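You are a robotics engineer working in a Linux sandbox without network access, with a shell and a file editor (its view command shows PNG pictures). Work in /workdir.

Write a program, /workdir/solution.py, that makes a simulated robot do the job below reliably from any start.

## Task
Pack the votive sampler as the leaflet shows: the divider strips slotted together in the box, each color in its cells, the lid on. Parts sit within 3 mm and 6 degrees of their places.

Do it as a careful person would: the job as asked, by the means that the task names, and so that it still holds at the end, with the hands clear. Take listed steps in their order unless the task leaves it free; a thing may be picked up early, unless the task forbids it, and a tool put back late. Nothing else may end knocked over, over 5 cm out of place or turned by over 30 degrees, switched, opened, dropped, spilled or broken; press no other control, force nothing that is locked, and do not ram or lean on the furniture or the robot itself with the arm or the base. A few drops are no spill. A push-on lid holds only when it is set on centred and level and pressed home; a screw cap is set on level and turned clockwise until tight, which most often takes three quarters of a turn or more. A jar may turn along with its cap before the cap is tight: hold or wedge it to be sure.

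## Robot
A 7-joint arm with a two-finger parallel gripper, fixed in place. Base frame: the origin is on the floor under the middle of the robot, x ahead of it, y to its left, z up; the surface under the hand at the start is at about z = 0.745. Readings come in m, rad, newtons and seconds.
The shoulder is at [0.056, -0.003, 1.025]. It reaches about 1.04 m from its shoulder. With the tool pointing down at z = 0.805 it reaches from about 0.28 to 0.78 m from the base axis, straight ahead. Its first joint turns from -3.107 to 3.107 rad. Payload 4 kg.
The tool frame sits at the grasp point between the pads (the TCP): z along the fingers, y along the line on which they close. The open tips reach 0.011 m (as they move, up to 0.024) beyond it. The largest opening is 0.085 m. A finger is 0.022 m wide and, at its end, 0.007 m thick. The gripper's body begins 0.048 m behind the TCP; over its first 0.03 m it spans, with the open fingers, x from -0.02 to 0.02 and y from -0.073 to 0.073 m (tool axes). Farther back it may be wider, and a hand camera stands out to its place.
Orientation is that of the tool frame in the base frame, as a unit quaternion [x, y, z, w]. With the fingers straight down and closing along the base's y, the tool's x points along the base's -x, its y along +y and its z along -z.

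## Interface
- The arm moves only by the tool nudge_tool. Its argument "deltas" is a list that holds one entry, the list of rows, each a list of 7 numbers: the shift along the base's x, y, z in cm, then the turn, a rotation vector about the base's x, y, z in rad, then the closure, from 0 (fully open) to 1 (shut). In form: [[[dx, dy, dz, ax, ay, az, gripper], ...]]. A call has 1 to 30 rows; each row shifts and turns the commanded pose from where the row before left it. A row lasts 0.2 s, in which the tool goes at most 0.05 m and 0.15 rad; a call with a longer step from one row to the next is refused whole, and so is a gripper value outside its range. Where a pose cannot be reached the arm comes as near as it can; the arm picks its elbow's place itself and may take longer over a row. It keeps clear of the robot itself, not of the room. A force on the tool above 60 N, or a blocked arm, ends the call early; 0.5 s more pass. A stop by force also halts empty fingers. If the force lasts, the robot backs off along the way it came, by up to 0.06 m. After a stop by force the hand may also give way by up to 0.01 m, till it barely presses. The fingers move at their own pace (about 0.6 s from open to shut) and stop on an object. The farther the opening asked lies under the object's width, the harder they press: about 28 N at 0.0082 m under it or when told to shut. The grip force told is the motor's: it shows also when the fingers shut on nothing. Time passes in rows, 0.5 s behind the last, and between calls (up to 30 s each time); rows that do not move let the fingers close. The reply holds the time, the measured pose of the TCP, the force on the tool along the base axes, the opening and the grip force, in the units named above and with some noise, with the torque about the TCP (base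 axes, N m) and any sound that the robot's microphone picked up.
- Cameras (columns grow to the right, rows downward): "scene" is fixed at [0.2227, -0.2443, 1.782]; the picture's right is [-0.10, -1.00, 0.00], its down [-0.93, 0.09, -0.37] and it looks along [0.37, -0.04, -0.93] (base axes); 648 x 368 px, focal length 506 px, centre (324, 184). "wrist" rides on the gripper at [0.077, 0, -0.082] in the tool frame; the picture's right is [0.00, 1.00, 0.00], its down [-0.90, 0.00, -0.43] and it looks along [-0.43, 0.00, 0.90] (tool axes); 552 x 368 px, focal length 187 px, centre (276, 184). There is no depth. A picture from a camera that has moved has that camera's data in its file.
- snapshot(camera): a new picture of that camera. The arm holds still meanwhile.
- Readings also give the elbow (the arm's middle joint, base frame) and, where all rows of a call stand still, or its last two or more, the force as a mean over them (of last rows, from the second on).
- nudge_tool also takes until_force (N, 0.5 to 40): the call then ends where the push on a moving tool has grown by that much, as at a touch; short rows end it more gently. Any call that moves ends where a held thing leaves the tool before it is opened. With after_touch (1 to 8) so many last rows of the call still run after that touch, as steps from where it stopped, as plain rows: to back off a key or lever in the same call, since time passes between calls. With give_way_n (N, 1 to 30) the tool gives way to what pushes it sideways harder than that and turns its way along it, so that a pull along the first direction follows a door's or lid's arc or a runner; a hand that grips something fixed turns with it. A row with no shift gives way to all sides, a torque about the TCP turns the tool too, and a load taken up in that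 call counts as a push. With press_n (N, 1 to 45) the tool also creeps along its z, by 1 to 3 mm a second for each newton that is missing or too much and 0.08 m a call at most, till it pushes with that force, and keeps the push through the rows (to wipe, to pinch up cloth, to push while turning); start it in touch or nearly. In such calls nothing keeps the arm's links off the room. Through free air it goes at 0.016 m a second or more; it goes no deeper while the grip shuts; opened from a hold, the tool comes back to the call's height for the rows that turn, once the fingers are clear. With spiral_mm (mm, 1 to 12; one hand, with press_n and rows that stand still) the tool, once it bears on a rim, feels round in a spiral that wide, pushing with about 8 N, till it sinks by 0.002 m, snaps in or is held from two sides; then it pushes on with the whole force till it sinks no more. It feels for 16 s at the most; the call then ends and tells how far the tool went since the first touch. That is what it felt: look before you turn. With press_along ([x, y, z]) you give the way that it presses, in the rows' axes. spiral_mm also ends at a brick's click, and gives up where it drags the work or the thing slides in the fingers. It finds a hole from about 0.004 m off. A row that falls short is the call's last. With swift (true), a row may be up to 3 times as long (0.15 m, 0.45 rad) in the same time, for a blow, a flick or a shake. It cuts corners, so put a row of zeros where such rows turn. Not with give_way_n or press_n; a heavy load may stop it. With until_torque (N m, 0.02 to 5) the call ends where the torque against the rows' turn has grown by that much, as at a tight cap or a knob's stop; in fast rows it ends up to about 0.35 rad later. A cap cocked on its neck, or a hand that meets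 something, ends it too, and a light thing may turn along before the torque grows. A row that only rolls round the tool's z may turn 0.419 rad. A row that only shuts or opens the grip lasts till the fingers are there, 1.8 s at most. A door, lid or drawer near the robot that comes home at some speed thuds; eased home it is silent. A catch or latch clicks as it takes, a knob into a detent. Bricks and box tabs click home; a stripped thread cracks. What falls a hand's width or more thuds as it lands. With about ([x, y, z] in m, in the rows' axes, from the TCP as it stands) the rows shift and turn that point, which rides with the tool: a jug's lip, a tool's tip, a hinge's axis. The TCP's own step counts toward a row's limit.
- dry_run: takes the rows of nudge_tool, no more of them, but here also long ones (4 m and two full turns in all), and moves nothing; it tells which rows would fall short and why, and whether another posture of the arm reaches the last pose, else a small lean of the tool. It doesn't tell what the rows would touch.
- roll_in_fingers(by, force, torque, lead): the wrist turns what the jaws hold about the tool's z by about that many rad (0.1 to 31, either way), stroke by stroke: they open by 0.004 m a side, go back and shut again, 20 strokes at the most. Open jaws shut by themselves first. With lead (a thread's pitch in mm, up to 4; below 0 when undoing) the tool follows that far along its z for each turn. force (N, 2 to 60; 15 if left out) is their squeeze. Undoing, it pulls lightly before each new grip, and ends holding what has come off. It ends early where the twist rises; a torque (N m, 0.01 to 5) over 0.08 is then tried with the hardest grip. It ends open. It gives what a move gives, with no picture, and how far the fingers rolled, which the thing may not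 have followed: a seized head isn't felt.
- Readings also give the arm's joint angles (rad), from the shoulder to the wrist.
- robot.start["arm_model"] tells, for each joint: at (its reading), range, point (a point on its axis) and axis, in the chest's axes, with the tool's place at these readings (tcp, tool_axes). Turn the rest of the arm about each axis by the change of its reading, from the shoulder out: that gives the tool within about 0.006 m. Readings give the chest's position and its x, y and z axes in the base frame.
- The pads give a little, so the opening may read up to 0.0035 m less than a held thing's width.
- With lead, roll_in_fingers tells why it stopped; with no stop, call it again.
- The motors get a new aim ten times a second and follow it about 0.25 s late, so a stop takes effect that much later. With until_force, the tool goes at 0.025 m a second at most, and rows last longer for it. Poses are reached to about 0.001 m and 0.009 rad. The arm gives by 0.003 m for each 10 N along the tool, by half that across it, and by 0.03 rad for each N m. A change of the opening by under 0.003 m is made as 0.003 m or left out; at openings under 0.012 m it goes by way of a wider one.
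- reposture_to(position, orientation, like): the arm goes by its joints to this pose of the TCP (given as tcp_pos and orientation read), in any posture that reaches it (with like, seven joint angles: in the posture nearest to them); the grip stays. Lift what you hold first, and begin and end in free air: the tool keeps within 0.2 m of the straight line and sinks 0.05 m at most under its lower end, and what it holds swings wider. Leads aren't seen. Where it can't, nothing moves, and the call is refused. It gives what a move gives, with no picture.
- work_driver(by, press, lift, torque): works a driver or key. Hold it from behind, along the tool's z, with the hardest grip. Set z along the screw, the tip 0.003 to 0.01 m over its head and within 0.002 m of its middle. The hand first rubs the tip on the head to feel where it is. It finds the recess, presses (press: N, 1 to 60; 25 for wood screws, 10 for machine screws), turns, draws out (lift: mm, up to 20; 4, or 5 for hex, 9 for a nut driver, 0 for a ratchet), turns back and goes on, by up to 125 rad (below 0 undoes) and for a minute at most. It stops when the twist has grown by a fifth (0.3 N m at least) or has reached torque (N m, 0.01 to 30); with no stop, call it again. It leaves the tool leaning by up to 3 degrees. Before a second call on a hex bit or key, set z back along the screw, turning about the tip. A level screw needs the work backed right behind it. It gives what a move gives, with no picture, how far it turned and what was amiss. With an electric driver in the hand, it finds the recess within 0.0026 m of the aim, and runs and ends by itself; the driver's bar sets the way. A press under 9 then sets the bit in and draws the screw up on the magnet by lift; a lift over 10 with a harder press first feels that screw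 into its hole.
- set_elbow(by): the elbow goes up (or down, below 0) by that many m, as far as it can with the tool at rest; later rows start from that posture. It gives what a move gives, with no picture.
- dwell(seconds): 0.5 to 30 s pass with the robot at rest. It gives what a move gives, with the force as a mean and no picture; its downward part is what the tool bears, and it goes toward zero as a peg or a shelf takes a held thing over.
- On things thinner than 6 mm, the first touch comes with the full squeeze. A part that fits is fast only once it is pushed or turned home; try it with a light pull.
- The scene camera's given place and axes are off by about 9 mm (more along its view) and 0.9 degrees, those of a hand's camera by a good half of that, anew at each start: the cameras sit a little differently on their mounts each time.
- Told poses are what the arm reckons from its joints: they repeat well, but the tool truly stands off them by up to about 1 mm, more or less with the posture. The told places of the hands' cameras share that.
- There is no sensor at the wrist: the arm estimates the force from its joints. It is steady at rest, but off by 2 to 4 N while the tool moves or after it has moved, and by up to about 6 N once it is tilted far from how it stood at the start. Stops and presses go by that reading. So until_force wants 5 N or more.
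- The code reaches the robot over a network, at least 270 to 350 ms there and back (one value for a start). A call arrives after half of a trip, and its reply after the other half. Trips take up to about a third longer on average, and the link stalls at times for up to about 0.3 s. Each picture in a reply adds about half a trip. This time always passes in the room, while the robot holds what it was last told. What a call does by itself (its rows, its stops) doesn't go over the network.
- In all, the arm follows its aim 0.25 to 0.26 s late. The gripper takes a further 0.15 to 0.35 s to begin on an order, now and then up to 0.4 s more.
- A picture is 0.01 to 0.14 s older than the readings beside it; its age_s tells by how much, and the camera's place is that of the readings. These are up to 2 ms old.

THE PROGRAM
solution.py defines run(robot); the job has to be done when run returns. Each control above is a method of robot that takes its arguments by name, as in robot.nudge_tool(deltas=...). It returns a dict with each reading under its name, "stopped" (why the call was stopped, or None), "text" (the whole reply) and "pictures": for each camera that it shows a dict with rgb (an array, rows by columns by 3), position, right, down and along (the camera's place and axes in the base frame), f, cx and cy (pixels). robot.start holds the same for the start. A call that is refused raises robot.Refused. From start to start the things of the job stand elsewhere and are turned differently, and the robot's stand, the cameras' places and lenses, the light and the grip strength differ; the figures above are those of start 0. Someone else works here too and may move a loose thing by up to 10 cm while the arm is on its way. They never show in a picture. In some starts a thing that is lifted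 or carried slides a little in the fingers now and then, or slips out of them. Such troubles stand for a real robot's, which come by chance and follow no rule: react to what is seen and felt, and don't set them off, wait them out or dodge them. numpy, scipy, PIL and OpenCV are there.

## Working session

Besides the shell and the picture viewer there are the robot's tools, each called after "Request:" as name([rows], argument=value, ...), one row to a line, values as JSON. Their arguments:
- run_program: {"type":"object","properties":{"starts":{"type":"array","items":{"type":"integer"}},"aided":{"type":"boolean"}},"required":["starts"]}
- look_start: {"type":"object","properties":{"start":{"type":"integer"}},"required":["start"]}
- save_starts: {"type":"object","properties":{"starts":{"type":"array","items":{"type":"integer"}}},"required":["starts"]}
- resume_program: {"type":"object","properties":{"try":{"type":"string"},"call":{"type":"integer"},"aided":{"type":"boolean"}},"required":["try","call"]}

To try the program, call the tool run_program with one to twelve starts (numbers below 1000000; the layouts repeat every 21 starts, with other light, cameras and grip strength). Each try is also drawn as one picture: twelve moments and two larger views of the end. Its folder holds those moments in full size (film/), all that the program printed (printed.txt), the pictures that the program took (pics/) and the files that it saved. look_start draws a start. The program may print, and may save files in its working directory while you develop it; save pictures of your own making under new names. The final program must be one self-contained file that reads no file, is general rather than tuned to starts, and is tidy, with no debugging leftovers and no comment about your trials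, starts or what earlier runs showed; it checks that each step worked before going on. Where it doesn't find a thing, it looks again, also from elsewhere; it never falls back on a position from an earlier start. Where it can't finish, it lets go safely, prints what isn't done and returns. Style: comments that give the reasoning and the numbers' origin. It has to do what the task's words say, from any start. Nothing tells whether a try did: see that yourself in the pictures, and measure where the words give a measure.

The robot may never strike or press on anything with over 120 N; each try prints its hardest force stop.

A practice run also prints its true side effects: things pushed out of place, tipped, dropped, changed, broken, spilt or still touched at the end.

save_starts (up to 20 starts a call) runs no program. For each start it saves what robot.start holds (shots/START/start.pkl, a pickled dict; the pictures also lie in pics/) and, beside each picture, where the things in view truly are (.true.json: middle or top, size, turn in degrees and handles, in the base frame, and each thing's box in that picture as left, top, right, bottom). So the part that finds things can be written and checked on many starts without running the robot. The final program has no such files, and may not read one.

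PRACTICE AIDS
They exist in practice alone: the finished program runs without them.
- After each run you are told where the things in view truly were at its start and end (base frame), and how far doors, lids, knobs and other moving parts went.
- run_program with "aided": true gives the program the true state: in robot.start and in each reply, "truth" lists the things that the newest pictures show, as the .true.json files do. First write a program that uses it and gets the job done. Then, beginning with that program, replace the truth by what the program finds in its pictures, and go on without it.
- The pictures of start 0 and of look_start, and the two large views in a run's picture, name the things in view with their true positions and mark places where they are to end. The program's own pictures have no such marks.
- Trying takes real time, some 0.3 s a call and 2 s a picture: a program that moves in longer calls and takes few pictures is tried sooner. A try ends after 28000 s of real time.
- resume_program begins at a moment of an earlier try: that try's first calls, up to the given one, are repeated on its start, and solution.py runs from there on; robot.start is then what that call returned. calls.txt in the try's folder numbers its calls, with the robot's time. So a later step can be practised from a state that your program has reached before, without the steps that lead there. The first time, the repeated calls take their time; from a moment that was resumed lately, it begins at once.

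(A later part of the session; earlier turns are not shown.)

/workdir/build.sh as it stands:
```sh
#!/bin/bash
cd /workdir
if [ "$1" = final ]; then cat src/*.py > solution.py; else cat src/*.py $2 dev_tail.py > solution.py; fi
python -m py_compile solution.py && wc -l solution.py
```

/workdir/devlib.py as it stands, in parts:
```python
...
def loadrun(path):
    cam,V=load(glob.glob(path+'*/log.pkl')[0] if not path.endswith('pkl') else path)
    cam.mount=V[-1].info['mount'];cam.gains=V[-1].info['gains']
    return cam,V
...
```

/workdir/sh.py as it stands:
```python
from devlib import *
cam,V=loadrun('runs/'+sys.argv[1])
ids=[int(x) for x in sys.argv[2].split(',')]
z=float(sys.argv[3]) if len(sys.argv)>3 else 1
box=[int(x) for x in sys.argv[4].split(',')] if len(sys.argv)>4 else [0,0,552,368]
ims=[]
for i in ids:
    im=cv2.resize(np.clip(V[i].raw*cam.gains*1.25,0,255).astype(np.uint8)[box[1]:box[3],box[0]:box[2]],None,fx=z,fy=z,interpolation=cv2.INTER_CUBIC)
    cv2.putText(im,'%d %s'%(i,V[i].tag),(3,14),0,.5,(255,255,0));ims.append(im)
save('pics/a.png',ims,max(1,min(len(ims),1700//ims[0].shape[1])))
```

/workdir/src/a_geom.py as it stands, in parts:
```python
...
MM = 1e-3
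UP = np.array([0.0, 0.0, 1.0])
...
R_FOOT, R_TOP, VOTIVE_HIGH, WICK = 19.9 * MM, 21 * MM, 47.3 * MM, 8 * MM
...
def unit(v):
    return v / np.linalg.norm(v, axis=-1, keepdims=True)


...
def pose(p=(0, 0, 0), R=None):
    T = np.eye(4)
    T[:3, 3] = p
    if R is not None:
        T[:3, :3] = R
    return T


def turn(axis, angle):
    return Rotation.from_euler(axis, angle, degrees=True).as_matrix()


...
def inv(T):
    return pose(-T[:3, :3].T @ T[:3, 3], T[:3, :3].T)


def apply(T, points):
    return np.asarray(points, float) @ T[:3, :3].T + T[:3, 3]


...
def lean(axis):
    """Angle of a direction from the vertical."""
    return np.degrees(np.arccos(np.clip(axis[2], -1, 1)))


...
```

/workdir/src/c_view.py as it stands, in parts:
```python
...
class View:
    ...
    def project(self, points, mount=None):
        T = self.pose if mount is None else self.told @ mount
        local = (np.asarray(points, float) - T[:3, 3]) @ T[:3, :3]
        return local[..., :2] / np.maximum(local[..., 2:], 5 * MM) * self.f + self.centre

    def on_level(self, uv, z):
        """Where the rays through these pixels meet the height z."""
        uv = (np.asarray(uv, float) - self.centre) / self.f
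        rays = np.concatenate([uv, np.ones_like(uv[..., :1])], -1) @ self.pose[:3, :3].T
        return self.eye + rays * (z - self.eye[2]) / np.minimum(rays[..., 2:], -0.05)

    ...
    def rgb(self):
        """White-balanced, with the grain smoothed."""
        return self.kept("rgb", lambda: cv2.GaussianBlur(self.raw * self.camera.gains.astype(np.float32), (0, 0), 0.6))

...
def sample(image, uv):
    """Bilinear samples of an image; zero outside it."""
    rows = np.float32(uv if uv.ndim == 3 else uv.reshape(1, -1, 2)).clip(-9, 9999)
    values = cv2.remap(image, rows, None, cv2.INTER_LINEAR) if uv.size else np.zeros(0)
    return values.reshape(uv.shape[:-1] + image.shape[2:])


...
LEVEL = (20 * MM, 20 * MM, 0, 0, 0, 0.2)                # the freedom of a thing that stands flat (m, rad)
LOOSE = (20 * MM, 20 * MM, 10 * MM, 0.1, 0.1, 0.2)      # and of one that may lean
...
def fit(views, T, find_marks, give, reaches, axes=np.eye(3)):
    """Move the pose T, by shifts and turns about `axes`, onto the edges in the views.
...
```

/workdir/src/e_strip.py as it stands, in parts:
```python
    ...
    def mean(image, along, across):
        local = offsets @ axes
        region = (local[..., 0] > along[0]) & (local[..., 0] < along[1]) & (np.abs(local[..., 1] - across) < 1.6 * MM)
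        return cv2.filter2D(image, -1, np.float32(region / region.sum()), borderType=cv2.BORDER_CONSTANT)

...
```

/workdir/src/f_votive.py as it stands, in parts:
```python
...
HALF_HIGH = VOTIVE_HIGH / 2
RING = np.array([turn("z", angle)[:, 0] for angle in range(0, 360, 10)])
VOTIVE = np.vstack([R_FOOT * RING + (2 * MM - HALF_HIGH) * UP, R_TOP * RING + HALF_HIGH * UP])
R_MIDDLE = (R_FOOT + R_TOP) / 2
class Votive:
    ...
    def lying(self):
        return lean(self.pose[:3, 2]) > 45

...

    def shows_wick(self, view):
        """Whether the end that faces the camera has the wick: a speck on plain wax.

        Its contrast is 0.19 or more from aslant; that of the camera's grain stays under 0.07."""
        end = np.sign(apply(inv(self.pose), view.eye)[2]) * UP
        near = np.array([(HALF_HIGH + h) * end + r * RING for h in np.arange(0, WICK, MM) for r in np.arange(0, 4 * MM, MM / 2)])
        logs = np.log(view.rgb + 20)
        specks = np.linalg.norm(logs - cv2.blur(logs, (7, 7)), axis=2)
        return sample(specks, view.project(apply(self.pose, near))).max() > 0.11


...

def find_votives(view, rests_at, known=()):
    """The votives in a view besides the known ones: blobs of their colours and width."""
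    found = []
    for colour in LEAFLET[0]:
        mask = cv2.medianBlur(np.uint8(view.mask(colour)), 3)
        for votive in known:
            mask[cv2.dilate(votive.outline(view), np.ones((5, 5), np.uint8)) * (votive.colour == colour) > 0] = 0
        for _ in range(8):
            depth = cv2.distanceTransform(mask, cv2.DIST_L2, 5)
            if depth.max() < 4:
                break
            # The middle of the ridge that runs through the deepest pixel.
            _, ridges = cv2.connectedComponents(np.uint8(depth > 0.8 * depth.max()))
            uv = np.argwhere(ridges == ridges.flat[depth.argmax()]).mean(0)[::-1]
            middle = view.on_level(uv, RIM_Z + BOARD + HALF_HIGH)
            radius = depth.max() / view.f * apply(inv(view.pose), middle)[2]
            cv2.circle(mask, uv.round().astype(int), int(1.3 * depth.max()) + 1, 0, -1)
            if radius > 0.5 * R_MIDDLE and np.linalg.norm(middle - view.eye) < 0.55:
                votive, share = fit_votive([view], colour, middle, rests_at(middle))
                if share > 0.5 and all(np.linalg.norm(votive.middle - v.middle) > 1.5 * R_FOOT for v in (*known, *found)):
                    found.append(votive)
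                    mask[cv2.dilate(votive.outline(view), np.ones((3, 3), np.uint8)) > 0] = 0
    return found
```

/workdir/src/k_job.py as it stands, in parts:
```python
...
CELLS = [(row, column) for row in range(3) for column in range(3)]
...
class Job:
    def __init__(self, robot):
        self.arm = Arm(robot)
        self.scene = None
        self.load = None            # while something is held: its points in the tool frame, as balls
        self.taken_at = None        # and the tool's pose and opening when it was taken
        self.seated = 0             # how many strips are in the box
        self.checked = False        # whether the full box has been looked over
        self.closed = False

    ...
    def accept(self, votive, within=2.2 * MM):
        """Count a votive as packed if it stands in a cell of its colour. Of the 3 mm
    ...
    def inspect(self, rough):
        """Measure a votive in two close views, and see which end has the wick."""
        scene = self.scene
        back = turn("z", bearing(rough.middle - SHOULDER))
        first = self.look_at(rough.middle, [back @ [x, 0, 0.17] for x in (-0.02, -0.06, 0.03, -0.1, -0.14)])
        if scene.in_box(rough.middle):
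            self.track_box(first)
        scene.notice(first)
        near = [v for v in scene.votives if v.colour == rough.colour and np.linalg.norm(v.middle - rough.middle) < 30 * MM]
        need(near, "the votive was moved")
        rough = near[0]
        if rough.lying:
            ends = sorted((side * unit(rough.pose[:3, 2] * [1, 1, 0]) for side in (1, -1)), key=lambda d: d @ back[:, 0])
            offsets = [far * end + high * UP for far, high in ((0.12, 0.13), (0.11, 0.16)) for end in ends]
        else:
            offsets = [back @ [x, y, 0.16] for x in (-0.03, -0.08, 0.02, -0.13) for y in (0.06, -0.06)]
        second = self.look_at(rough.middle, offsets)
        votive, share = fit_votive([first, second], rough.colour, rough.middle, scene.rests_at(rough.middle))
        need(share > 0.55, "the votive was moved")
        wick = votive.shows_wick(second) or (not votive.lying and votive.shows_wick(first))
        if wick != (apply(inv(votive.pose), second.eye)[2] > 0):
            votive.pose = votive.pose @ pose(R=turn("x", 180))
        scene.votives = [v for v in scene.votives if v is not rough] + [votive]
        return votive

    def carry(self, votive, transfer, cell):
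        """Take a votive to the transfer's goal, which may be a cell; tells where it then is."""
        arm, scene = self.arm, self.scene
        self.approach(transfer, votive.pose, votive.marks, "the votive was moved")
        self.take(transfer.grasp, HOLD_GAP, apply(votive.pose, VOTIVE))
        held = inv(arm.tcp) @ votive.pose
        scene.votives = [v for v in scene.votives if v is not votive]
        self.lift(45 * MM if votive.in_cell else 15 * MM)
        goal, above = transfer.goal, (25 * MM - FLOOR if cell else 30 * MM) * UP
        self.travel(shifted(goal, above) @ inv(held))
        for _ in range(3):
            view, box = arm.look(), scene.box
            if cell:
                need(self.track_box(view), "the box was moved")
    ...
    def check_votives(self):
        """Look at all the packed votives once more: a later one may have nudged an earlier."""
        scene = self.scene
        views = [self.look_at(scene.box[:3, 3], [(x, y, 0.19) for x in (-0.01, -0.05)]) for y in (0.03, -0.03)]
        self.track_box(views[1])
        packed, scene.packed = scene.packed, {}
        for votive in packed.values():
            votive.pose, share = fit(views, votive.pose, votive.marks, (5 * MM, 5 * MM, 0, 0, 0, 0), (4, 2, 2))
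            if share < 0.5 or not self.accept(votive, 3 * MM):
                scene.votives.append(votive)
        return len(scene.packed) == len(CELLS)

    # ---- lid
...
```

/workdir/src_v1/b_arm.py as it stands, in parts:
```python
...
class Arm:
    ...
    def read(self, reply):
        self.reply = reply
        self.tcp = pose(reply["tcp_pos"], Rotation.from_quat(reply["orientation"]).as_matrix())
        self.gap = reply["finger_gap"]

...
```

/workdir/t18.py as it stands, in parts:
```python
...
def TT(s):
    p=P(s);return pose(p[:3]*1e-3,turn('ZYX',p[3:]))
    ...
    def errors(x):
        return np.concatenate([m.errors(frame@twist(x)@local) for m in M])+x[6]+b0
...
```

Request:
run_program(starts=[4,5,6,7,8,9], aided=true)

```text
start 4: the program ran to its end; ended at 728 s after 428 calls; force stops 0; side effects: none; picture: runs/009_start4/film.png
truly, at the start (base frame, m): brown divider strip middle [0.615, -0.278, 0.768], turned 0.0 degrees; white divider strip middle [0.615, -0.311, 0.768], turned 0.0 degrees; brown divider strip middle [0.615, -0.344, 0.768], turned 0.0 degrees; white divider strip middle [0.615, -0.377, 0.768], turned 0.0 degrees; pink votive middle [0.385, -0.008, 0.77], turned 171.0 degrees; pink votive middle [0.615, 0.05, 0.779], turned -90.0 degrees; pink votive middle [0.543, 0.067, 0.779], turned -176.0 degrees; green votive middle [0.533, 0.172, 0.779], turned -110.0 degrees; green votive middle [0.696, 0.016, 0.779], turned 36.0 degrees; green votive middle [0.716, 0.127, 0.779], turned -27.0 degrees; purple votive middle [0.537, -0.013, 0.779], turned 129.0 degrees; purple votive middle [0.615, -0.025, 0.779], turned -90.0 degrees; purple votive middle [0.728, -0.141, 0.779], turned 89.0 degrees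; window lid middle [0.55, -0.545, 0.793], turned -107.0 degrees; sampler box middle [0.58, -0.16, 0.771], turned -90.0 degrees; sampler packing board middle [0.625, -0.16, 0.754], turned -90.0 degrees
truly, at the end (base frame, m): brown divider strip middle [0.605, -0.161, 0.772], turned 90.0 degrees; white divider strip middle [0.58, -0.136, 0.772], turned 0.0 degrees; brown divider strip middle [0.555, -0.161, 0.772], turned 90.0 degrees; white divider strip middle [0.58, -0.186, 0.772], turned 0.0 degrees; pink votive middle [0.532, -0.211, 0.783], turned 126.0 degrees; pink votive middle [0.63, -0.108, 0.783], turned -126.0 degrees; pink votive middle [0.581, -0.161, 0.783], turned 140.0 degrees; green votive middle [0.531, -0.11, 0.783], turned -149.0 degrees; green votive middle [0.581, -0.211, 0.783], turned -9.0 degrees; green votive middle [0.631, -0.161, 0.783], turned -74.0 degrees; purple votive middle [0.531, -0.162, 0.783], turned 88.0 degrees; purple votive middle [0.581, -0.108, 0.783], turned -118.0 degrees; purple votive middle [0.631, -0.211, 0.783], turned 42.0 degrees; window lid middle [0.58, -0.161, 0.798], turned -90.0 degrees; sampler box middle [0.58, -0.161, 0.771], turned -90.0 degrees; sampler packing board middle [0.625, -0.16, 0.754], turned -90.0 degrees
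fill 205 the votive was moved
The sampler is packed.

start 5: the program ran to its end; ended at 882 s after 500 calls; force stops 0; side effects: none; picture: runs/009_start5/film.png
truly, at the start (base frame, m): brown divider strip middle [0.615, -0.228, 0.768], turned 0.0 degrees; white divider strip middle [0.615, -0.261, 0.768], turned 0.0 degrees; brown divider strip middle [0.615, -0.294, 0.768], turned 0.0 degrees; white divider strip middle [0.615, -0.327, 0.768], turned 0.0 degrees; pink votive middle [0.607, 0.261, 0.779], turned 83.0 degrees; pink votive middle [0.67, 0.017, 0.779], turned -86.0 degrees; pink votive middle [0.521, 0.188, 0.779], turned -112.0 degrees; green votive middle [0.462, 0.111, 0.773], turned -28.0 degrees; green votive middle [0.604, 0.037, 0.779], turned -8.0 degrees; green votive middle [0.762, 0.235, 0.779], turned -121.0 degrees; purple votive middle [0.548, 0.113, 0.779], turned -98.0 degrees; purple votive middle [0.705, -0.045, 0.779], turned -176.0 degrees; purple votive middle [0.712, 0.098, 0.779], turned 71.0 degrees; window lid middle [0.546, -0.487, 0.794], turned -115.0 degrees; sampler box middle [0.58, -0.11, 0.771], turned -90.0 degrees; sampler packing board middle [0.625, -0.11, 0.754], turned -90.0 degrees
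truly, at the end (base frame, m): brown divider strip middle [0.606, -0.11, 0.772], turned 90.0 degrees; white divider strip middle [0.58, -0.084, 0.772], turned 0.0 degrees; brown divider strip middle [0.556, -0.11, 0.772], turned 90.0 degrees; white divider strip middle [0.581, -0.135, 0.772], turned 0.0 degrees; pink votive middle [0.606, 0.261, 0.779], turned 83.0 degrees; pink votive middle [0.631, -0.056, 0.783], turned -117.0 degrees; pink votive middle [0.521, 0.188, 0.779], turned -112.0 degrees; green votive middle [0.462, 0.111, 0.773], turned -28.0 degrees; green votive middle [0.547, 0.006, 0.779], turned -23.0 degrees; green votive middle [0.63, -0.107, 0.783], turned -161.0 degrees; purple votive middle [0.548, 0.113, 0.779], turned -98.0 degrees; purple votive middle [0.582, -0.057, 0.783], turned 147.0 degrees; purple votive middle [0.631, -0.159, 0.783], turned 26.0 degrees; window lid middle [0.546, -0.487, 0.793], turned -115.0 degrees; wick tab carton middle [0.92, 0.37, 0.772], turned -84.0 degrees; sampler box middle [0.581, -0.109, 0.771], turned -90.0 degrees
fill 262 the votive met something on its way down
fill 299 the votive met something on its way down
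fill 348 the votive met something on its way down
fill 398 the votive met something on its way down
fill 446 the votive met something on its way down
fill 493 the votive met something on its way down
Not done, as the votive met something on its way down: 0 strips, 5 votives and the lid are not in their places.

start 6: the program ran to its end; ended at 893 s after 515 calls; force stops 0; side effects: none; picture: runs/009_start6/film.png
truly, at the start (base frame, m): brown divider strip middle [0.615, -0.328, 0.768], turned 0.0 degrees; white divider strip middle [0.615, -0.361, 0.768], turned 0.0 degrees; brown divider strip middle [0.615, -0.394, 0.768], turned 0.0 degrees; white divider strip middle [0.615, -0.427, 0.768], turned 0.0 degrees; pink votive middle [0.427, -0.058, 0.765], turned -89.0 degrees; pink votive middle [0.615, 0.0, 0.779], turned -90.0 degrees; pink votive middle [0.635, 0.155, 0.779], turned -117.0 degrees; green votive middle [0.504, 0.148, 0.779], turned -164.0 degrees; green votive middle [0.708, -0.195, 0.779], turned 130.0 degrees; green votive middle [0.722, 0.109, 0.779], turned -95.0 degrees; purple votive middle [0.546, -0.029, 0.779], turned 75.0 degrees; purple votive middle [0.615, -0.075, 0.779], turned -90.0 degrees; purple votive middle [0.73, -0.057, 0.779], turned -55.0 degrees; window lid middle [0.527, -0.549, 0.794], turned 11.0 degrees; sampler box middle [0.58, -0.21, 0.771], turned -90.0 degrees; sampler packing board middle [0.625, -0.21, 0.754], turned -90.0 degrees
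truly, at the end (base frame, m): brown divider strip middle [0.603, -0.209, 0.772], turned 90.0 degrees; white divider strip middle [0.579, -0.184, 0.772], turned 0.0 degrees; brown divider strip middle [0.554, -0.209, 0.772], turned 90.0 degrees; white divider strip middle [0.578, -0.234, 0.772], turned 0.0 degrees; pink votive middle [0.428, -0.057, 0.765], turned -91.0 degrees; pink votive middle [0.579, -0.208, 0.783], turned -130.0 degrees; pink votive middle [0.629, -0.161, 0.783], turned -159.0 degrees; green votive middle [0.529, -0.16, 0.783], turned 157.0 degrees; green votive middle [0.628, -0.21, 0.783], turned 86.0 degrees; green votive middle [0.578, -0.26, 0.783], turned -141.0 degrees; purple votive middle [0.529, -0.21, 0.783], turned 31.0 degrees; purple votive middle [0.579, -0.16, 0.783], turned -130.0 degrees; purple votive middle [0.629, -0.261, 0.783], turned -101.0 degrees; window lid middle [0.527, -0.549, 0.794], turned 11.0 degrees; sampler box middle [0.579, -0.21, 0.771], turned -90.0 degrees; sampler packing board middle [0.625, -0.21, 0.754], turned -90.0 degrees
fill 343 no clear way was found
fill 366 the votive was moved
fill 402 no clear way was found
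fill 441 no clear way was found
fill 475 the votive was moved
fill 509 no clear way was found
Not done, as no clear way was found: 0 strips, 1 votives and the lid are not in their places.

start 7: the program ran to its end; ended at 1026 s after 584 calls; force stops 0; side effects: none; picture: runs/009_start7/film.png
truly, at the start (base frame, m): brown divider strip middle [0.615, -0.328, 0.768], turned 0.0 degrees; white divider strip middle [0.615, -0.361, 0.768], turned 0.0 degrees; brown divider strip middle [0.615, -0.394, 0.768], turned 0.0 degrees; white divider strip middle [0.615, -0.427, 0.768], turned 0.0 degrees; pink votive middle [0.54, -0.075, 0.779], turned -90.0 degrees; pink votive middle [0.737, -0.085, 0.779], turned -32.0 degrees; pink votive middle [0.378, -0.072, 0.77], turned -126.0 degrees; green votive middle [0.506, 0.131, 0.779], turned 92.0 degrees; green votive middle [0.711, -0.254, 0.779], turned -23.0 degrees; green votive middle [0.653, 0.162, 0.779], turned -163.0 degrees; purple votive middle [0.422, -0.199, 0.77], turned 4.0 degrees; purple votive middle [0.633, -0.078, 0.779], turned 77.0 degrees; purple votive middle [0.654, 0.004, 0.779], turned -113.0 degrees; window lid middle [0.593, -0.571, 0.794], turned 104.0 degrees; sampler box middle [0.58, -0.21, 0.771], turned -90.0 degrees
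truly, at the end (base frame, m): brown divider strip middle [0.608, -0.21, 0.772], turned 90.0 degrees; white divider strip middle [0.584, -0.184, 0.772], turned 0.0 degrees; brown divider strip middle [0.559, -0.209, 0.772], turned 90.0 degrees; white divider strip middle [0.584, -0.235, 0.772], turned 0.0 degrees; pink votive middle [0.585, -0.206, 0.783], turned -133.0 degrees; pink votive middle [0.635, -0.16, 0.783], turned -69.0 degrees; pink votive middle [0.378, -0.072, 0.77], turned -126.0 degrees; green votive middle [0.534, -0.161, 0.783], turned 55.0 degrees; green votive middle [0.636, -0.21, 0.783], turned -76.0 degrees; green votive middle [0.584, -0.259, 0.783], turned 153.0 degrees; purple votive middle [0.532, -0.21, 0.783], turned -43.0 degrees; purple votive middle [0.584, -0.159, 0.783], turned 38.0 degrees; purple votive middle [0.633, -0.26, 0.783], turned -160.0 degrees; window lid middle [0.593, -0.571, 0.794], turned 104.0 degrees; sampler box middle [0.584, -0.21, 0.771], turned -90.0 degrees; sampler packing board middle [0.625, -0.21, 0.754], turned -90.0 degrees
fill 326 the votive met something on its way down
fill 362 the votive met something on its way down
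fill 407 the votive met something on its way down
fill 453 the votive met something on its way down
fill 503 the votive met something on its way down
fill 577 the votive met something on its way down
Not done, as the votive met something on its way down: 0 strips, 2 votives and the lid are not in their places.

start 8: the program ran to its end; ended at 1343 s after 746 calls; force stops 0; side effects: none; picture: runs/009_start8/film.png
truly, at the start (base frame, m): brown divider strip middle [0.615, -0.028, 0.768], turned 0.0 degrees; white divider strip middle [0.615, -0.061, 0.768], turned 0.0 degrees; brown divider strip middle [0.615, -0.094, 0.768], turned 0.0 degrees; white divider strip middle [0.615, -0.127, 0.768], turned 0.0 degrees; pink votive middle [0.547, 0.28, 0.779], turned -62.0 degrees; pink votive middle [0.726, 0.035, 0.779], turned 92.0 degrees; pink votive middle [0.392, 0.402, 0.77], turned -142.0 degrees; green votive middle [0.537, 0.44, 0.779], turned 60.0 degrees; green votive middle [0.641, 0.24, 0.779], turned 169.0 degrees; green votive middle [0.659, 0.467, 0.779], turned -14.0 degrees; purple votive middle [0.586, 0.367, 0.779], turned 106.0 degrees; purple votive middle [0.718, 0.132, 0.779], turned -170.0 degrees; purple votive middle [0.69, 0.3, 0.779], turned -90.0 degrees; window lid middle [0.613, -0.336, 0.794], turned 126.0 degrees; sampler box middle [0.58, 0.09, 0.771], turned -90.0 degrees; sampler packing board middle [0.625, 0.09, 0.754], turned -90.0 degrees
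truly, at the end (base frame, m): brown divider strip middle [0.615, 0.089, 0.772], turned 90.0 degrees; white divider strip middle [0.59, 0.114, 0.772], turned 0.0 degrees; brown divider strip middle [0.565, 0.089, 0.772], turned 90.0 degrees; white divider strip middle [0.59, 0.064, 0.772], turned 0.0 degrees; pink votive middle [0.588, 0.091, 0.783], turned 28.0 degrees; pink votive middle [0.642, 0.139, 0.783], turned 133.0 degrees; pink votive middle [0.392, 0.402, 0.77], turned -142.0 degrees; green votive middle [0.599, 0.448, 0.779], turned 68.0 degrees; green votive middle [0.641, 0.24, 0.779], turned 169.0 degrees; green votive middle [0.639, 0.09, 0.783], turned 32.0 degrees; purple votive middle [0.586, 0.367, 0.779], turned 106.0 degrees; purple votive middle [0.59, 0.14, 0.783], turned -133.0 degrees; purple votive middle [0.641, 0.04, 0.783], turned -44.0 degrees; window lid middle [0.613, -0.336, 0.794], turned 126.0 degrees; wick tab carton middle [0.92, 0.57, 0.772], turned -84.0 degrees; sampler box middle [0.59, 0.089, 0.771], turned -90.0 degrees
fill 237 the votive met something on its way down
fill 274 the votive met something on its way down
fill 324 the votive met something on its way down
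fill 373 the votive met something on its way down
fill 433 a pink votive cannot be gripped
fill 498 the votive met something on its way down
fill 540 the votive met something on its way down
fill 589 the votive met something on its way down
fill 639 the votive met something on its way down
fill 689 the votive met something on its way down
fill 738 the votive met something on its way down
Not done, as the votive met something on its way down: 0 strips, 4 votives and the lid are not in their places.

start 9: the program ran to its end; ended at 871 s after 480 calls; force stops 0; side effects: none; picture: runs/009_start9/film.png
truly, at the start (base frame, m): brown divider strip middle [0.615, -0.228, 0.768], turned 0.0 degrees; white divider strip middle [0.615, -0.261, 0.768], turned 0.0 degrees; brown divider strip middle [0.615, -0.294, 0.768], turned 0.0 degrees; white divider strip middle [0.615, -0.327, 0.768], turned 0.0 degrees; pink votive middle [0.5, 0.076, 0.779], turned 23.0 degrees; pink votive middle [0.736, -0.031, 0.779], turned -39.0 degrees; pink votive middle [0.629, 0.268, 0.779], turned -45.0 degrees; green votive middle [0.434, 0.186, 0.765], turned -87.0 degrees; green votive middle [0.702, -0.164, 0.779], turned -102.0 degrees; green votive middle [0.81, 0.18, 0.765], turned 90.0 degrees; purple votive middle [0.411, -0.104, 0.77], turned -145.0 degrees; purple votive middle [0.713, 0.109, 0.779], turned 80.0 degrees; purple votive middle [0.623, 0.104, 0.779], turned 3.0 degrees; window lid middle [0.582, -0.503, 0.794], turned -5.0 degrees; sampler box middle [0.58, -0.11, 0.771], turned -90.0 degrees
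truly, at the end (base frame, m): brown divider strip middle [0.605, -0.11, 0.772], turned 90.0 degrees; white divider strip middle [0.58, -0.085, 0.772], turned 1.0 degrees; brown divider strip middle [0.555, -0.111, 0.772], turned 90.0 degrees; white divider strip middle [0.58, -0.135, 0.772], turned 0.0 degrees; pink votive middle [0.5, 0.076, 0.779], turned 23.0 degrees; pink votive middle [0.63, -0.06, 0.783], turned -78.0 degrees; pink votive middle [0.629, 0.267, 0.779], turned -47.0 degrees; green votive middle [0.434, 0.186, 0.765], turned -87.0 degrees; green votive middle [0.629, -0.106, 0.783], turned -140.0 degrees; green votive middle [0.81, 0.18, 0.765], turned 90.0 degrees; purple votive middle [0.411, -0.104, 0.77], turned -145.0 degrees; purple votive middle [0.63, -0.16, 0.783], turned 34.0 degrees; purple votive middle [0.582, -0.059, 0.783], turned -34.0 degrees; window lid middle [0.582, -0.503, 0.794], turned -5.0 degrees; wick tab carton middle [0.92, 0.37, 0.772], turned -84.0 degrees; sampler box middle [0.58, -0.11, 0.771], turned -90.0 degrees
fill 241 the votive met something on its way down
fill 281 the votive met something on its way down
fill 327 the votive met something on its way down
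fill 374 the votive met something on its way down
fill 425 the votive met something on its way down
fill 472 the votive met something on its way down
Not done, as the votive met something on its way down: 0 strips, 5 votives and the lid are not in their places.
```

```bash
cd /workdir && sed -i 's/        held = inv(arm.tcp) @ votive.pose/        held = inv(arm.tcp) @ transfer.grasp @ transfer.held/' src/k_job.py && n=$(grep -n '#343 ' runs/009_start6/dev.log | cut -d: -f1); sed -n "$((n-28)),$((n+62))p" runs/009_start6/dev.log | sed -E 's/^ +//; s/ F \[.*\] gap/ gap/' | grep -v '^move' | cut -c1-190; grep -h -A3 "divider_marks\|partial" runs/009*/dev.log | grep "fit (v" | grep -v box_marks | sed -E 's/^ +//' | cut -c1-120 | head -3;  grep -h "> strip_sits" -A12 runs/009*/dev.log | grep -E "fit \(v.* f = " | sed -E 's/.*T\[(.*)\] f = \(T\[(.*)\],(.*)\)/\1 \2 \3/' | tr '|' ' ' | awk '{printf "%.1f %.1f %.2f; ",$7-$1+$8-$2,$10-$4,$13}'
```

```text
< carry = purpleT[529.9 -210.4 780.8|-0.0 0.0 0.0]
> fill  (2,2)
> inspect  pinkT[428.9 -57.2 764.6|-176.2 90.0 0.0]
#330 nudge 2  t=571.5 H[529.4 -210.2 850.5|-44.9 0.1 -0.2] gap 85.3 0.0 
#331 nudge 14  t=575.5 H[375.2 -96.2 835.4|51.1 15.1 -0.3] gap 85.3 0.0 
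#332 nudge 1  t=576.5 H[375.3 -95.7 835.4|51.1 15.1 -0.3] gap 85.3 0.1 
#333 look v63 look_at
#334 nudge 2  t=578.4 H[375.7 -95.6 835.3|51.1 15.1 -0.3] gap 85.3 0.0 
#335 nudge 11  t=581.4 H[452.6 -43.6 835.5|-6.3 -15.1 0.1] gap 85.3 0.0 
#336 look v64 look_at
< fit_votive (v63,v64) pink [ 0.4281 -0.0578 0.7646] = (pinkT[428.6 -57.8 765.0|-31.1 86.7 146.8],0.877)
< inspect = pinkT[428.6 -57.8 765.0|-31.1 86.7 146.8]
> carry  pinkT[428.6 -57.8 765.0|-31.1 86.7 146.8] graspH[426.2 -57.8 780.6|2.1 2.8 0.0] gap 60 toH[577.3 -30.8 789.3|30.0 0.0 0.0] None
#337 nudge 2  t=584.0 H[452.6 -43.9 835.7|-6.1 -15.0 0.1] gap 60.5 0.0 
#338 nudge 4  t=585.8 H[425.9 -58.1 816.4|2.3 3.0 -0.1] gap 60.5 0.1 
#339 nudge 1  t=586.9 H[425.9 -58.3 816.0|2.2 2.9 0.1] gap 60.5 0.0 
#340 look v65 approach
< fit (v65) T[428.6 -57.8 765.0|-31.1 86.7 146.8] marks = (T[429.1 -57.5 765.0|-31.1 86.7 146.8],0.92)
> take  H[426.2 -57.8 780.6|2.1 2.8 0.0] 0.042 [[ 0.4512 -0.0575 0.7462] [ 0.4513 -0.061 0.7466] [ 0.4514 -0.0643 0.7476] [ 0.4514 -0.067
#341 nudge 4 10 t=589.7 H[425.6 -58.2 780.2|2.2 2.9 0.1] gap 60.5 0.1 
#342 nudge 2  t=591.9 H[425.6 -58.1 780.3|2.2 2.9 0.1] gap 40.7 30.7 
#343 nudge 2  t=593.1 H[425.9 -58.7 795.5|2.2 2.9 0.1] gap 40.7 30.5 
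! carry Retry('no clear way was found')
! fill Retry('no clear way was found')
> let_go 
#344 nudge 9  t=595.9 H[425.7 -57.8 894.5|2.2 2.9 -0.1] gap 40.7 30.7 
#345 nudge 3  t=597.4 H[425.1 -57.5 814.7|2.3 2.9 -0.1] gap 40.7 30.6 
#346 nudge 1  t=598.4 H[426.1 -58.2 815.0|2.2 2.9 -0.1] gap 40.7 30.7 
> lower  H[425.7 -58.1 765.3|2.2 2.9 0.0] touch=7
#347 nudge 5 7 t=601.0 H[425.3 -58.0 780.5|2.2 2.9 -0.1] gap 40.7 31.4 STOP stopped in row 5: the force on the tool changed by as much as was asked; the commanded pose now lies on the row's 
< lower = 0.0152
#348 nudge 2  t=602.7 H[425.4 -58.1 780.5|2.2 2.9 -0.1] gap 50.4 0.1 
#349 nudge 4  t=604.4 H[425.6 -57.7 820.5|2.2 2.9 -0.1] gap 50.4 0.0 
> survey  wide=False
#350 nudge 3  t=605.9 H[425.2 -58.1 907.8|2.2 3.0 0.1] gap 50.4 0.1 
#351 nudge 2  t=607.8 H[425.2 -57.8 907.4|2.2 2.9 0.1] gap 0.0 23.8 
#352 nudge 5  t=609.8 H[519.1 -210.7 977.4|-0.2 24.8 0.4] gap 0.0 23.4 
#353 look v66 overview
< fit (v66) T[578.7 -210.0 787.2|-0.0 0.0 0.0] box_marks = (T[578.7 -209.9 787.2|-0.1 0.0 0.0],0.9697)
< find_lid v66  = T[527.1 -549.3 814.0|11.1 0.3 -0.6]
#354 nudge 8  t=613.0 H[519.6 -510.4 977.0|0.2 24.8 0.3] gap 0.0 23.3 
#355 look v67 overview
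< find_lid v67  = T[527.1 -548.9 814.1|11.3 -0.7 0.7]
#356 nudge 14  t=617.4 H[519.3 40.5 977.6|0.0 25.0 -0.1] gap 0.0 24.4 
#357 look v68 overview
< find_lid v68  = None
> fill  (2,2)
> inspect  pinkT[426.0 -58.1 764.6|-2.9 90.0 0.0]
#358 nudge 2  t=620.2 H[519.5 39.7 977.4|-0.2 25.0 0.2] gap 85.3 0.1 
#359 nudge 10  t=623.1 H[386.8 -4.9 835.4|-69.1 15.0 -0.1] gap 85.3 0.1 
#360 look v69 look_at
#361 nudge 2  t=625.0 H[387.0 -5.1 835.3|-68.9 15.0 -0.1] gap 85.3 0.1 
#362 nudge 12  t=628.3 H[452.0 -42.5 835.2|-5.9 -15.2 0.3] gap 85.3 0.0 
#363 look v70 look_at
< fit_votive (v69,v70) pink [ 0.4276 -0.0576 0.7646] = (pinkT[427.7 -57.5 763.7|-134.9 83.2 42.8],0.9138)
< inspect = pinkT[427.7 -57.5 763.7|-134.9 83.2 -137.2]
> carry  pinkT[427.7 -57.5 763.7|-134.9 83.2 -137.2] graspH[439.9 -57.1 776.3|2.1 -35.0 0.0] gap 60 toH[567.0 -36.7 787.9|30.0 60.0 0.0] None
#364 nudge 2  t=630.8 H[452.0 -42.4 835.3|-6.0 -15.1 0.2] gap 60.5 0.1 
#365 nudge 4  t=632.5 H[439.5 -57.1 811.4|2.1 -35.0 -0.0] gap 60.5 0.1 
#366 look v71 approach
< fit (v71) T[427.7 -57.5 763.7|-134.9 83.2 -137.2] marks = (T[422.2 -57.7 763.7|-134.9 83.2 -137.2],0.6538)
! carry Retry('the votive was moved')
! fill Retry('the votive was moved')
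> let_go 
#367 nudge 2  t=634.7 H[439.4 -57.2 811.2|2.0 -35.1 -0.2] gap 70.6 0.0 
#368 nudge 4  t=636.3 H[439.4 -57.1 851.4|2.0 -35.0 -0.1] gap 70.6 0.2 
> survey  wide=True
#369 nudge 2  t=637.6 H[439.9 -57.1 907.5|2.0 -34.9 -0.2] gap 70.6 0.0 
#370 nudge 2  t=639.4 H[439.9 -56.9 907.0|2.0 -35.0 -0.2] gap 0.0 25.1 
0.4 -0.1 0.93; 0.3 0.1 0.95; -0.3 0.1 1.00; -0.8 -0.1 1.00; 0.5 0.0 0.95; 0.2 0.0 0.95; 0.3 0.1 1.00; -0.8 0.0 1.00; 0.3 0.1 0.95; 0.5 -0.1 0.97; 0.4 0.0 1.00; 0.6 0.2 1.00; -0.3 -0.1 0.97; 0.4 -0.2 0.95; 0.3 0.0 1.00; 0.2 0.0 1.00; 0.2 -0.2 0.90; -0.1 -0.1 0.95; 0.4 -0.6 1.00; 0.1 -0.2 1.00; 0.5 0.0 0.97; 0.4 -0.1 0.97; -0.3 -0.2 1.00; -0.8 0.0 1.00; 
```

```bash
cd /workdir && python sh.py 009_start6 63,64,65,69,70,71 2 140,0,420,260
```

```text
(no output)
```

View /workdir/pics/a.png

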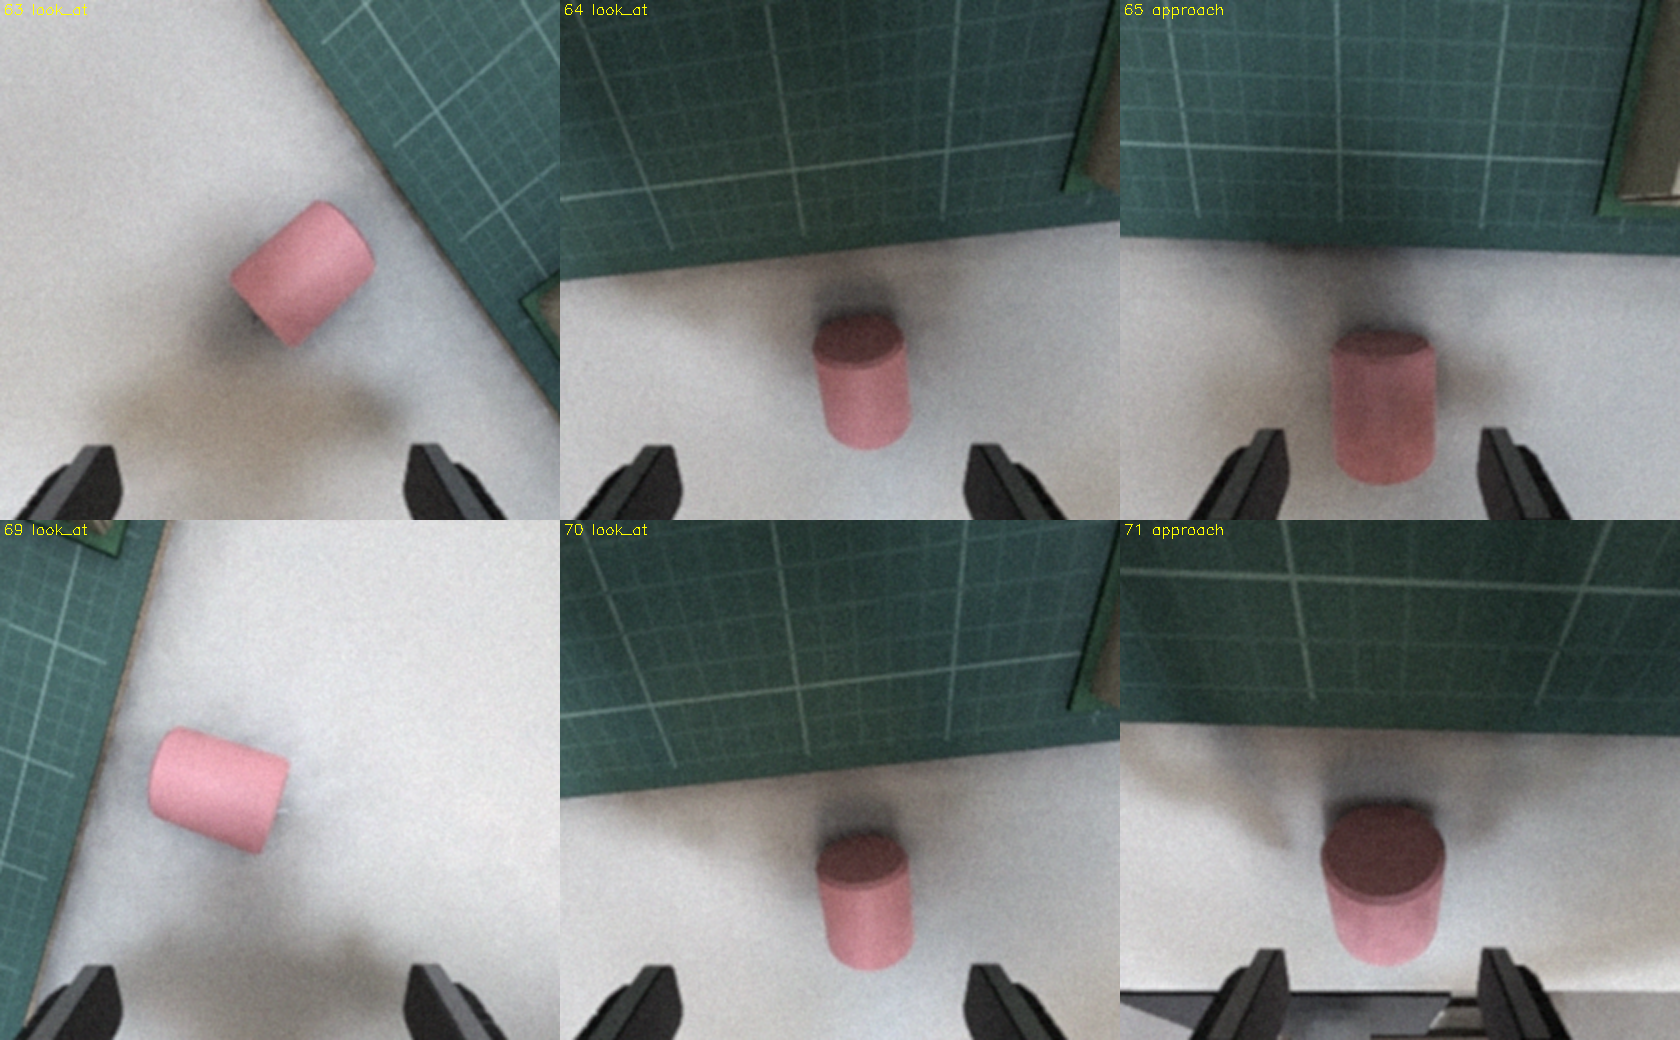

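```bash
cd /workdir && python - <<'E'
p='src/f_votive.py';s=open(p).read()
s=s.replace("VOTIVE = np.vstack([R_FOOT * RING + (2 * MM - HALF_HIGH) * UP, R_TOP * RING + HALF_HIGH * UP])",
"VOTIVE = np.vstack([radius * RING + z * UP for radius, z in\n                    ((R_FOOT - 2 * MM, -HALF_HIGH), (R_FOOT, 2 * MM - HALF_HIGH), (R_TOP, HALF_HIGH))])")
open(p,'w').write(s)
E
cat > t20.py <<'E'
from t18 import *
def score(v,T,off=0):
    end=np.sign(apply(inv(T),v.eye)[2])
    eye=apply(inv(T),v.eye);side=unit(np.cross(eye,UP)+1e-9)*off
    im=np.uint8(v.rgb.clip(0,255));med=cv2.medianBlur(im,7).astype(np.float32)
    spot=np.linalg.norm(v.rgb-med,axis=2)/(np.linalg.norm(med,axis=2)+100)
    pts=[end*(HALF_HIGH+h)*UP+r*RING+side for h in np.arange(0,WICK*(0.5 if off else 1),MM) for r in np.arange(0,3*MM,MM/2)]
    return sample(spot,v.project(apply(T,np.array(pts)))).max()
D=[]
for d in sorted(glob.glob('runs/00[89]*')+glob.glob('runs/01*')):
    cam,V=loadrun(d+'/log.pkl');txt=open(d+'/dev.log').read()
    for a,b,c,T in re.findall(r'< fit_votive \(v(\d+),v(\d+)\) (\w+).*?= \(\w+?T\[(.*?)\]',txt): D.append((d,V[int(a)],V[int(b)],c,TT(T)))
S=np.array([[score(a,T),score(b,T),score(a,T,.011),score(b,T,.011)] for d,a,b,c,T in D if lean(T[:3,2])<20])
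print('wick',np.sort(S[:,:2].max(1))[:6],'null max',np.sort(S[:,2:].max(1))[-6:],len(S))
for d,a,b,c,T in D:
    if lean(T[:3,2])<20: continue
    o=[]
    for F in (T,T@pose(R=turn('x',180))):
        m=Votive(c,F).marks;F,sh=fit([a,b],F,m,(*LOOSE[:3],.2,.2,.5),(4,3,2))
        e=np.concatenate([k.errors(F) for v in (a,b) for k in m(v,F,2)])
        o.append('axis %s sh %.2f mae %.2f wick %.3f faces %d'%(np.round(F[:3,2],2),sh,np.abs(e-np.median(e)).mean(),score(b,F),apply(inv(F),b.eye)[2]>0))
    print(d[-8:],' | '.join(o))
E
python t20.py
```

```text
wick [0.0866 0.088  0.0948 0.0963 0.0977 0.098 ] null max [0.0261 0.027  0.0275 0.0276 0.0309 0.0366] 113
8_start1 axis [ 1.   -0.02 -0.04] sh 0.92 mae 0.50 wick 0.203 faces 0 | axis [-1.    0.01  0.05] sh 0.95 mae 0.35 wick 0.201 faces 1
9_start6 axis [-1.   -0.04 -0.02] sh 0.90 mae 0.43 wick 0.037 faces 0 | axis [ 0.99  0.02 -0.11] sh 0.89 mae 0.70 wick 0.036 faces 1
9_start6 axis [-1.   -0.03  0.05] sh 0.95 mae 0.39 wick 0.032 faces 0 | axis [ 1.    0.01 -0.08] sh 0.82 mae 0.71 wick 0.033 faces 1
9_start6 axis [-1.   -0.04 -0.01] sh 0.93 mae 0.40 wick 0.030 faces 0 | axis [ 0.99  0.02 -0.11] sh 0.85 mae 0.70 wick 0.031 faces 1
9_start6 axis [-1.   -0.03 -0.01] sh 0.96 mae 0.40 wick 0.028 faces 0 | axis [ 1.    0.07 -0.03] sh 0.75 mae 0.61 wick 0.026 faces 1
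9_start6 axis [-1.   -0.03 -0.  ] sh 0.96 mae 0.37 wick 0.035 faces 0 | axis [ 1.    0.07 -0.01] sh 0.77 mae 0.65 wick 0.032 faces 1
9_start6 axis [-1.   -0.02 -0.03] sh 0.91 mae 0.43 wick 0.029 faces 0 | axis [ 1.   -0.   -0.06] sh 0.80 mae 0.64 wick 0.029 faces 1
```

```bash
cd /workdir && python - <<'E'
p='src/f_votive.py';s=open(p).read()
a=s.index('    def shows_wick');b=s.index('def find_votives')
s=s[:a]+'''    def wick_contrast(self, view):
        """How strongly a speck stands out of the wax on the end that faces the camera."""
        end = np.sign(apply(inv(self.pose), view.eye)[2]) * UP
        near = np.array([(HALF_HIGH + h) * end + r * RING for h in np.arange(0, WICK, MM) for r in np.arange(0, 3 * MM, MM / 2)])
        wax = np.float32(cv2.medianBlur(np.uint8(view.rgb.clip(0, 255)), 7))
        specks = np.linalg.norm(view.rgb - wax, axis=2) / (np.linalg.norm(wax, axis=2) + 100)
        return sample(specks, view.project(apply(self.pose, near))).max()


def fit_votive(views, colour, middle, rests):
    """The votive that explains the views best, and how well. `middle` is a point on the
    first view's ray to it; `rests` lists how it may rest there: (height, lying, in a cell)."""
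    view, best = views[0], (None, -1.0)
    size = view.f * R_MIDDLE / np.linalg.norm(middle - view.eye)        # its radius in pixels
    reaches = (0.6 * size, 0.3 * size + 1, 3, 2)
    for z, lying, in_cell in rests:
        start = view.on_level(view.project(middle), z + (R_MIDDLE if lying else HALF_HIGH))
        for R in [turn("ZY", [yaw, 90]) for yaw in range(0, 360, 45)] if lying else [np.eye(3)]:
            votive = Votive(colour, pose(start, R), in_cell)
            votive.pose, share = fit(views, votive.pose, votive.marks, (*LEVEL[:5], 0.5 * lying), reaches)
            # Two views also tell whether it is propped up on something; slight leans are only noise.
            if len(views) > 1:
                tip = 0 if in_cell else 0.2
                propped, better = fit(views, votive.pose, votive.marks, (*LOOSE[:3], tip, tip, 0.5 * lying), reaches)
                if better > share + 0.1:
                    votive.pose, share = propped, better
            # Standing is the likelier, where both would fit.
            share -= 0.05 * votive.lying
            if share > best[1]:
                best = (votive, share)
        if best[1] > 0.88:
            break
    return best


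def orient(votive, views):
    """Turn a votive's pose end for end if the wick, or else the bevel on the foot, says so."""
    # A wick's contrast is 0.085 or more; that of the camera's grain stays under 0.04.
    wick = max(votive.wick_contrast(view) for view in views[votive.lying:]) - 0.06
    options = []
    for T in (votive.pose, votive.pose @ pose(R=turn("x", 180))):
        T, share = fit(views, T, votive.marks, (*LEVEL[:5], 0.2 * votive.lying), (3, 2))
        faces_camera = apply(inv(T), views[-1].eye)[2] > 0
        options.append((share + 4 * wick * faces_camera, T))
    votive.pose = max(options, key=lambda option: option[0])[1]


'''+s[b:]
s=s.replace("        return lean(self.pose[:3, 2]) > 45","        return bool(45 < lean(self.pose[:3, 2]) < 135)")
open(p,'w').write(s)
p='src/k_job.py';s=open(p).read()
a=s.index("        wick = votive.shows_wick(second)");b=s.index("        scene.votives = [v for v in scene.votives if v is not rough]")
s=s[:a]+"        orient(votive, [first, second])\n"+s[b:]
s=s.replace("if share < 0.5 or not self.accept(votive, 3 * MM):","if share < 0.5 or not self.accept(votive, 3 * MM if self.checks else 2.2 * MM):")
s=s.replace("        return len(scene.packed) == len(CELLS)\n","        self.checks += 1\n        return len(scene.packed) == len(CELLS)\n")
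s=s.replace("        self.checked = False        # whether","        self.checks = 0\n        self.checked = False        # whether")
open(p,'w').write(s)
E
./build.sh dev
```

```text
1524 solution.py
```

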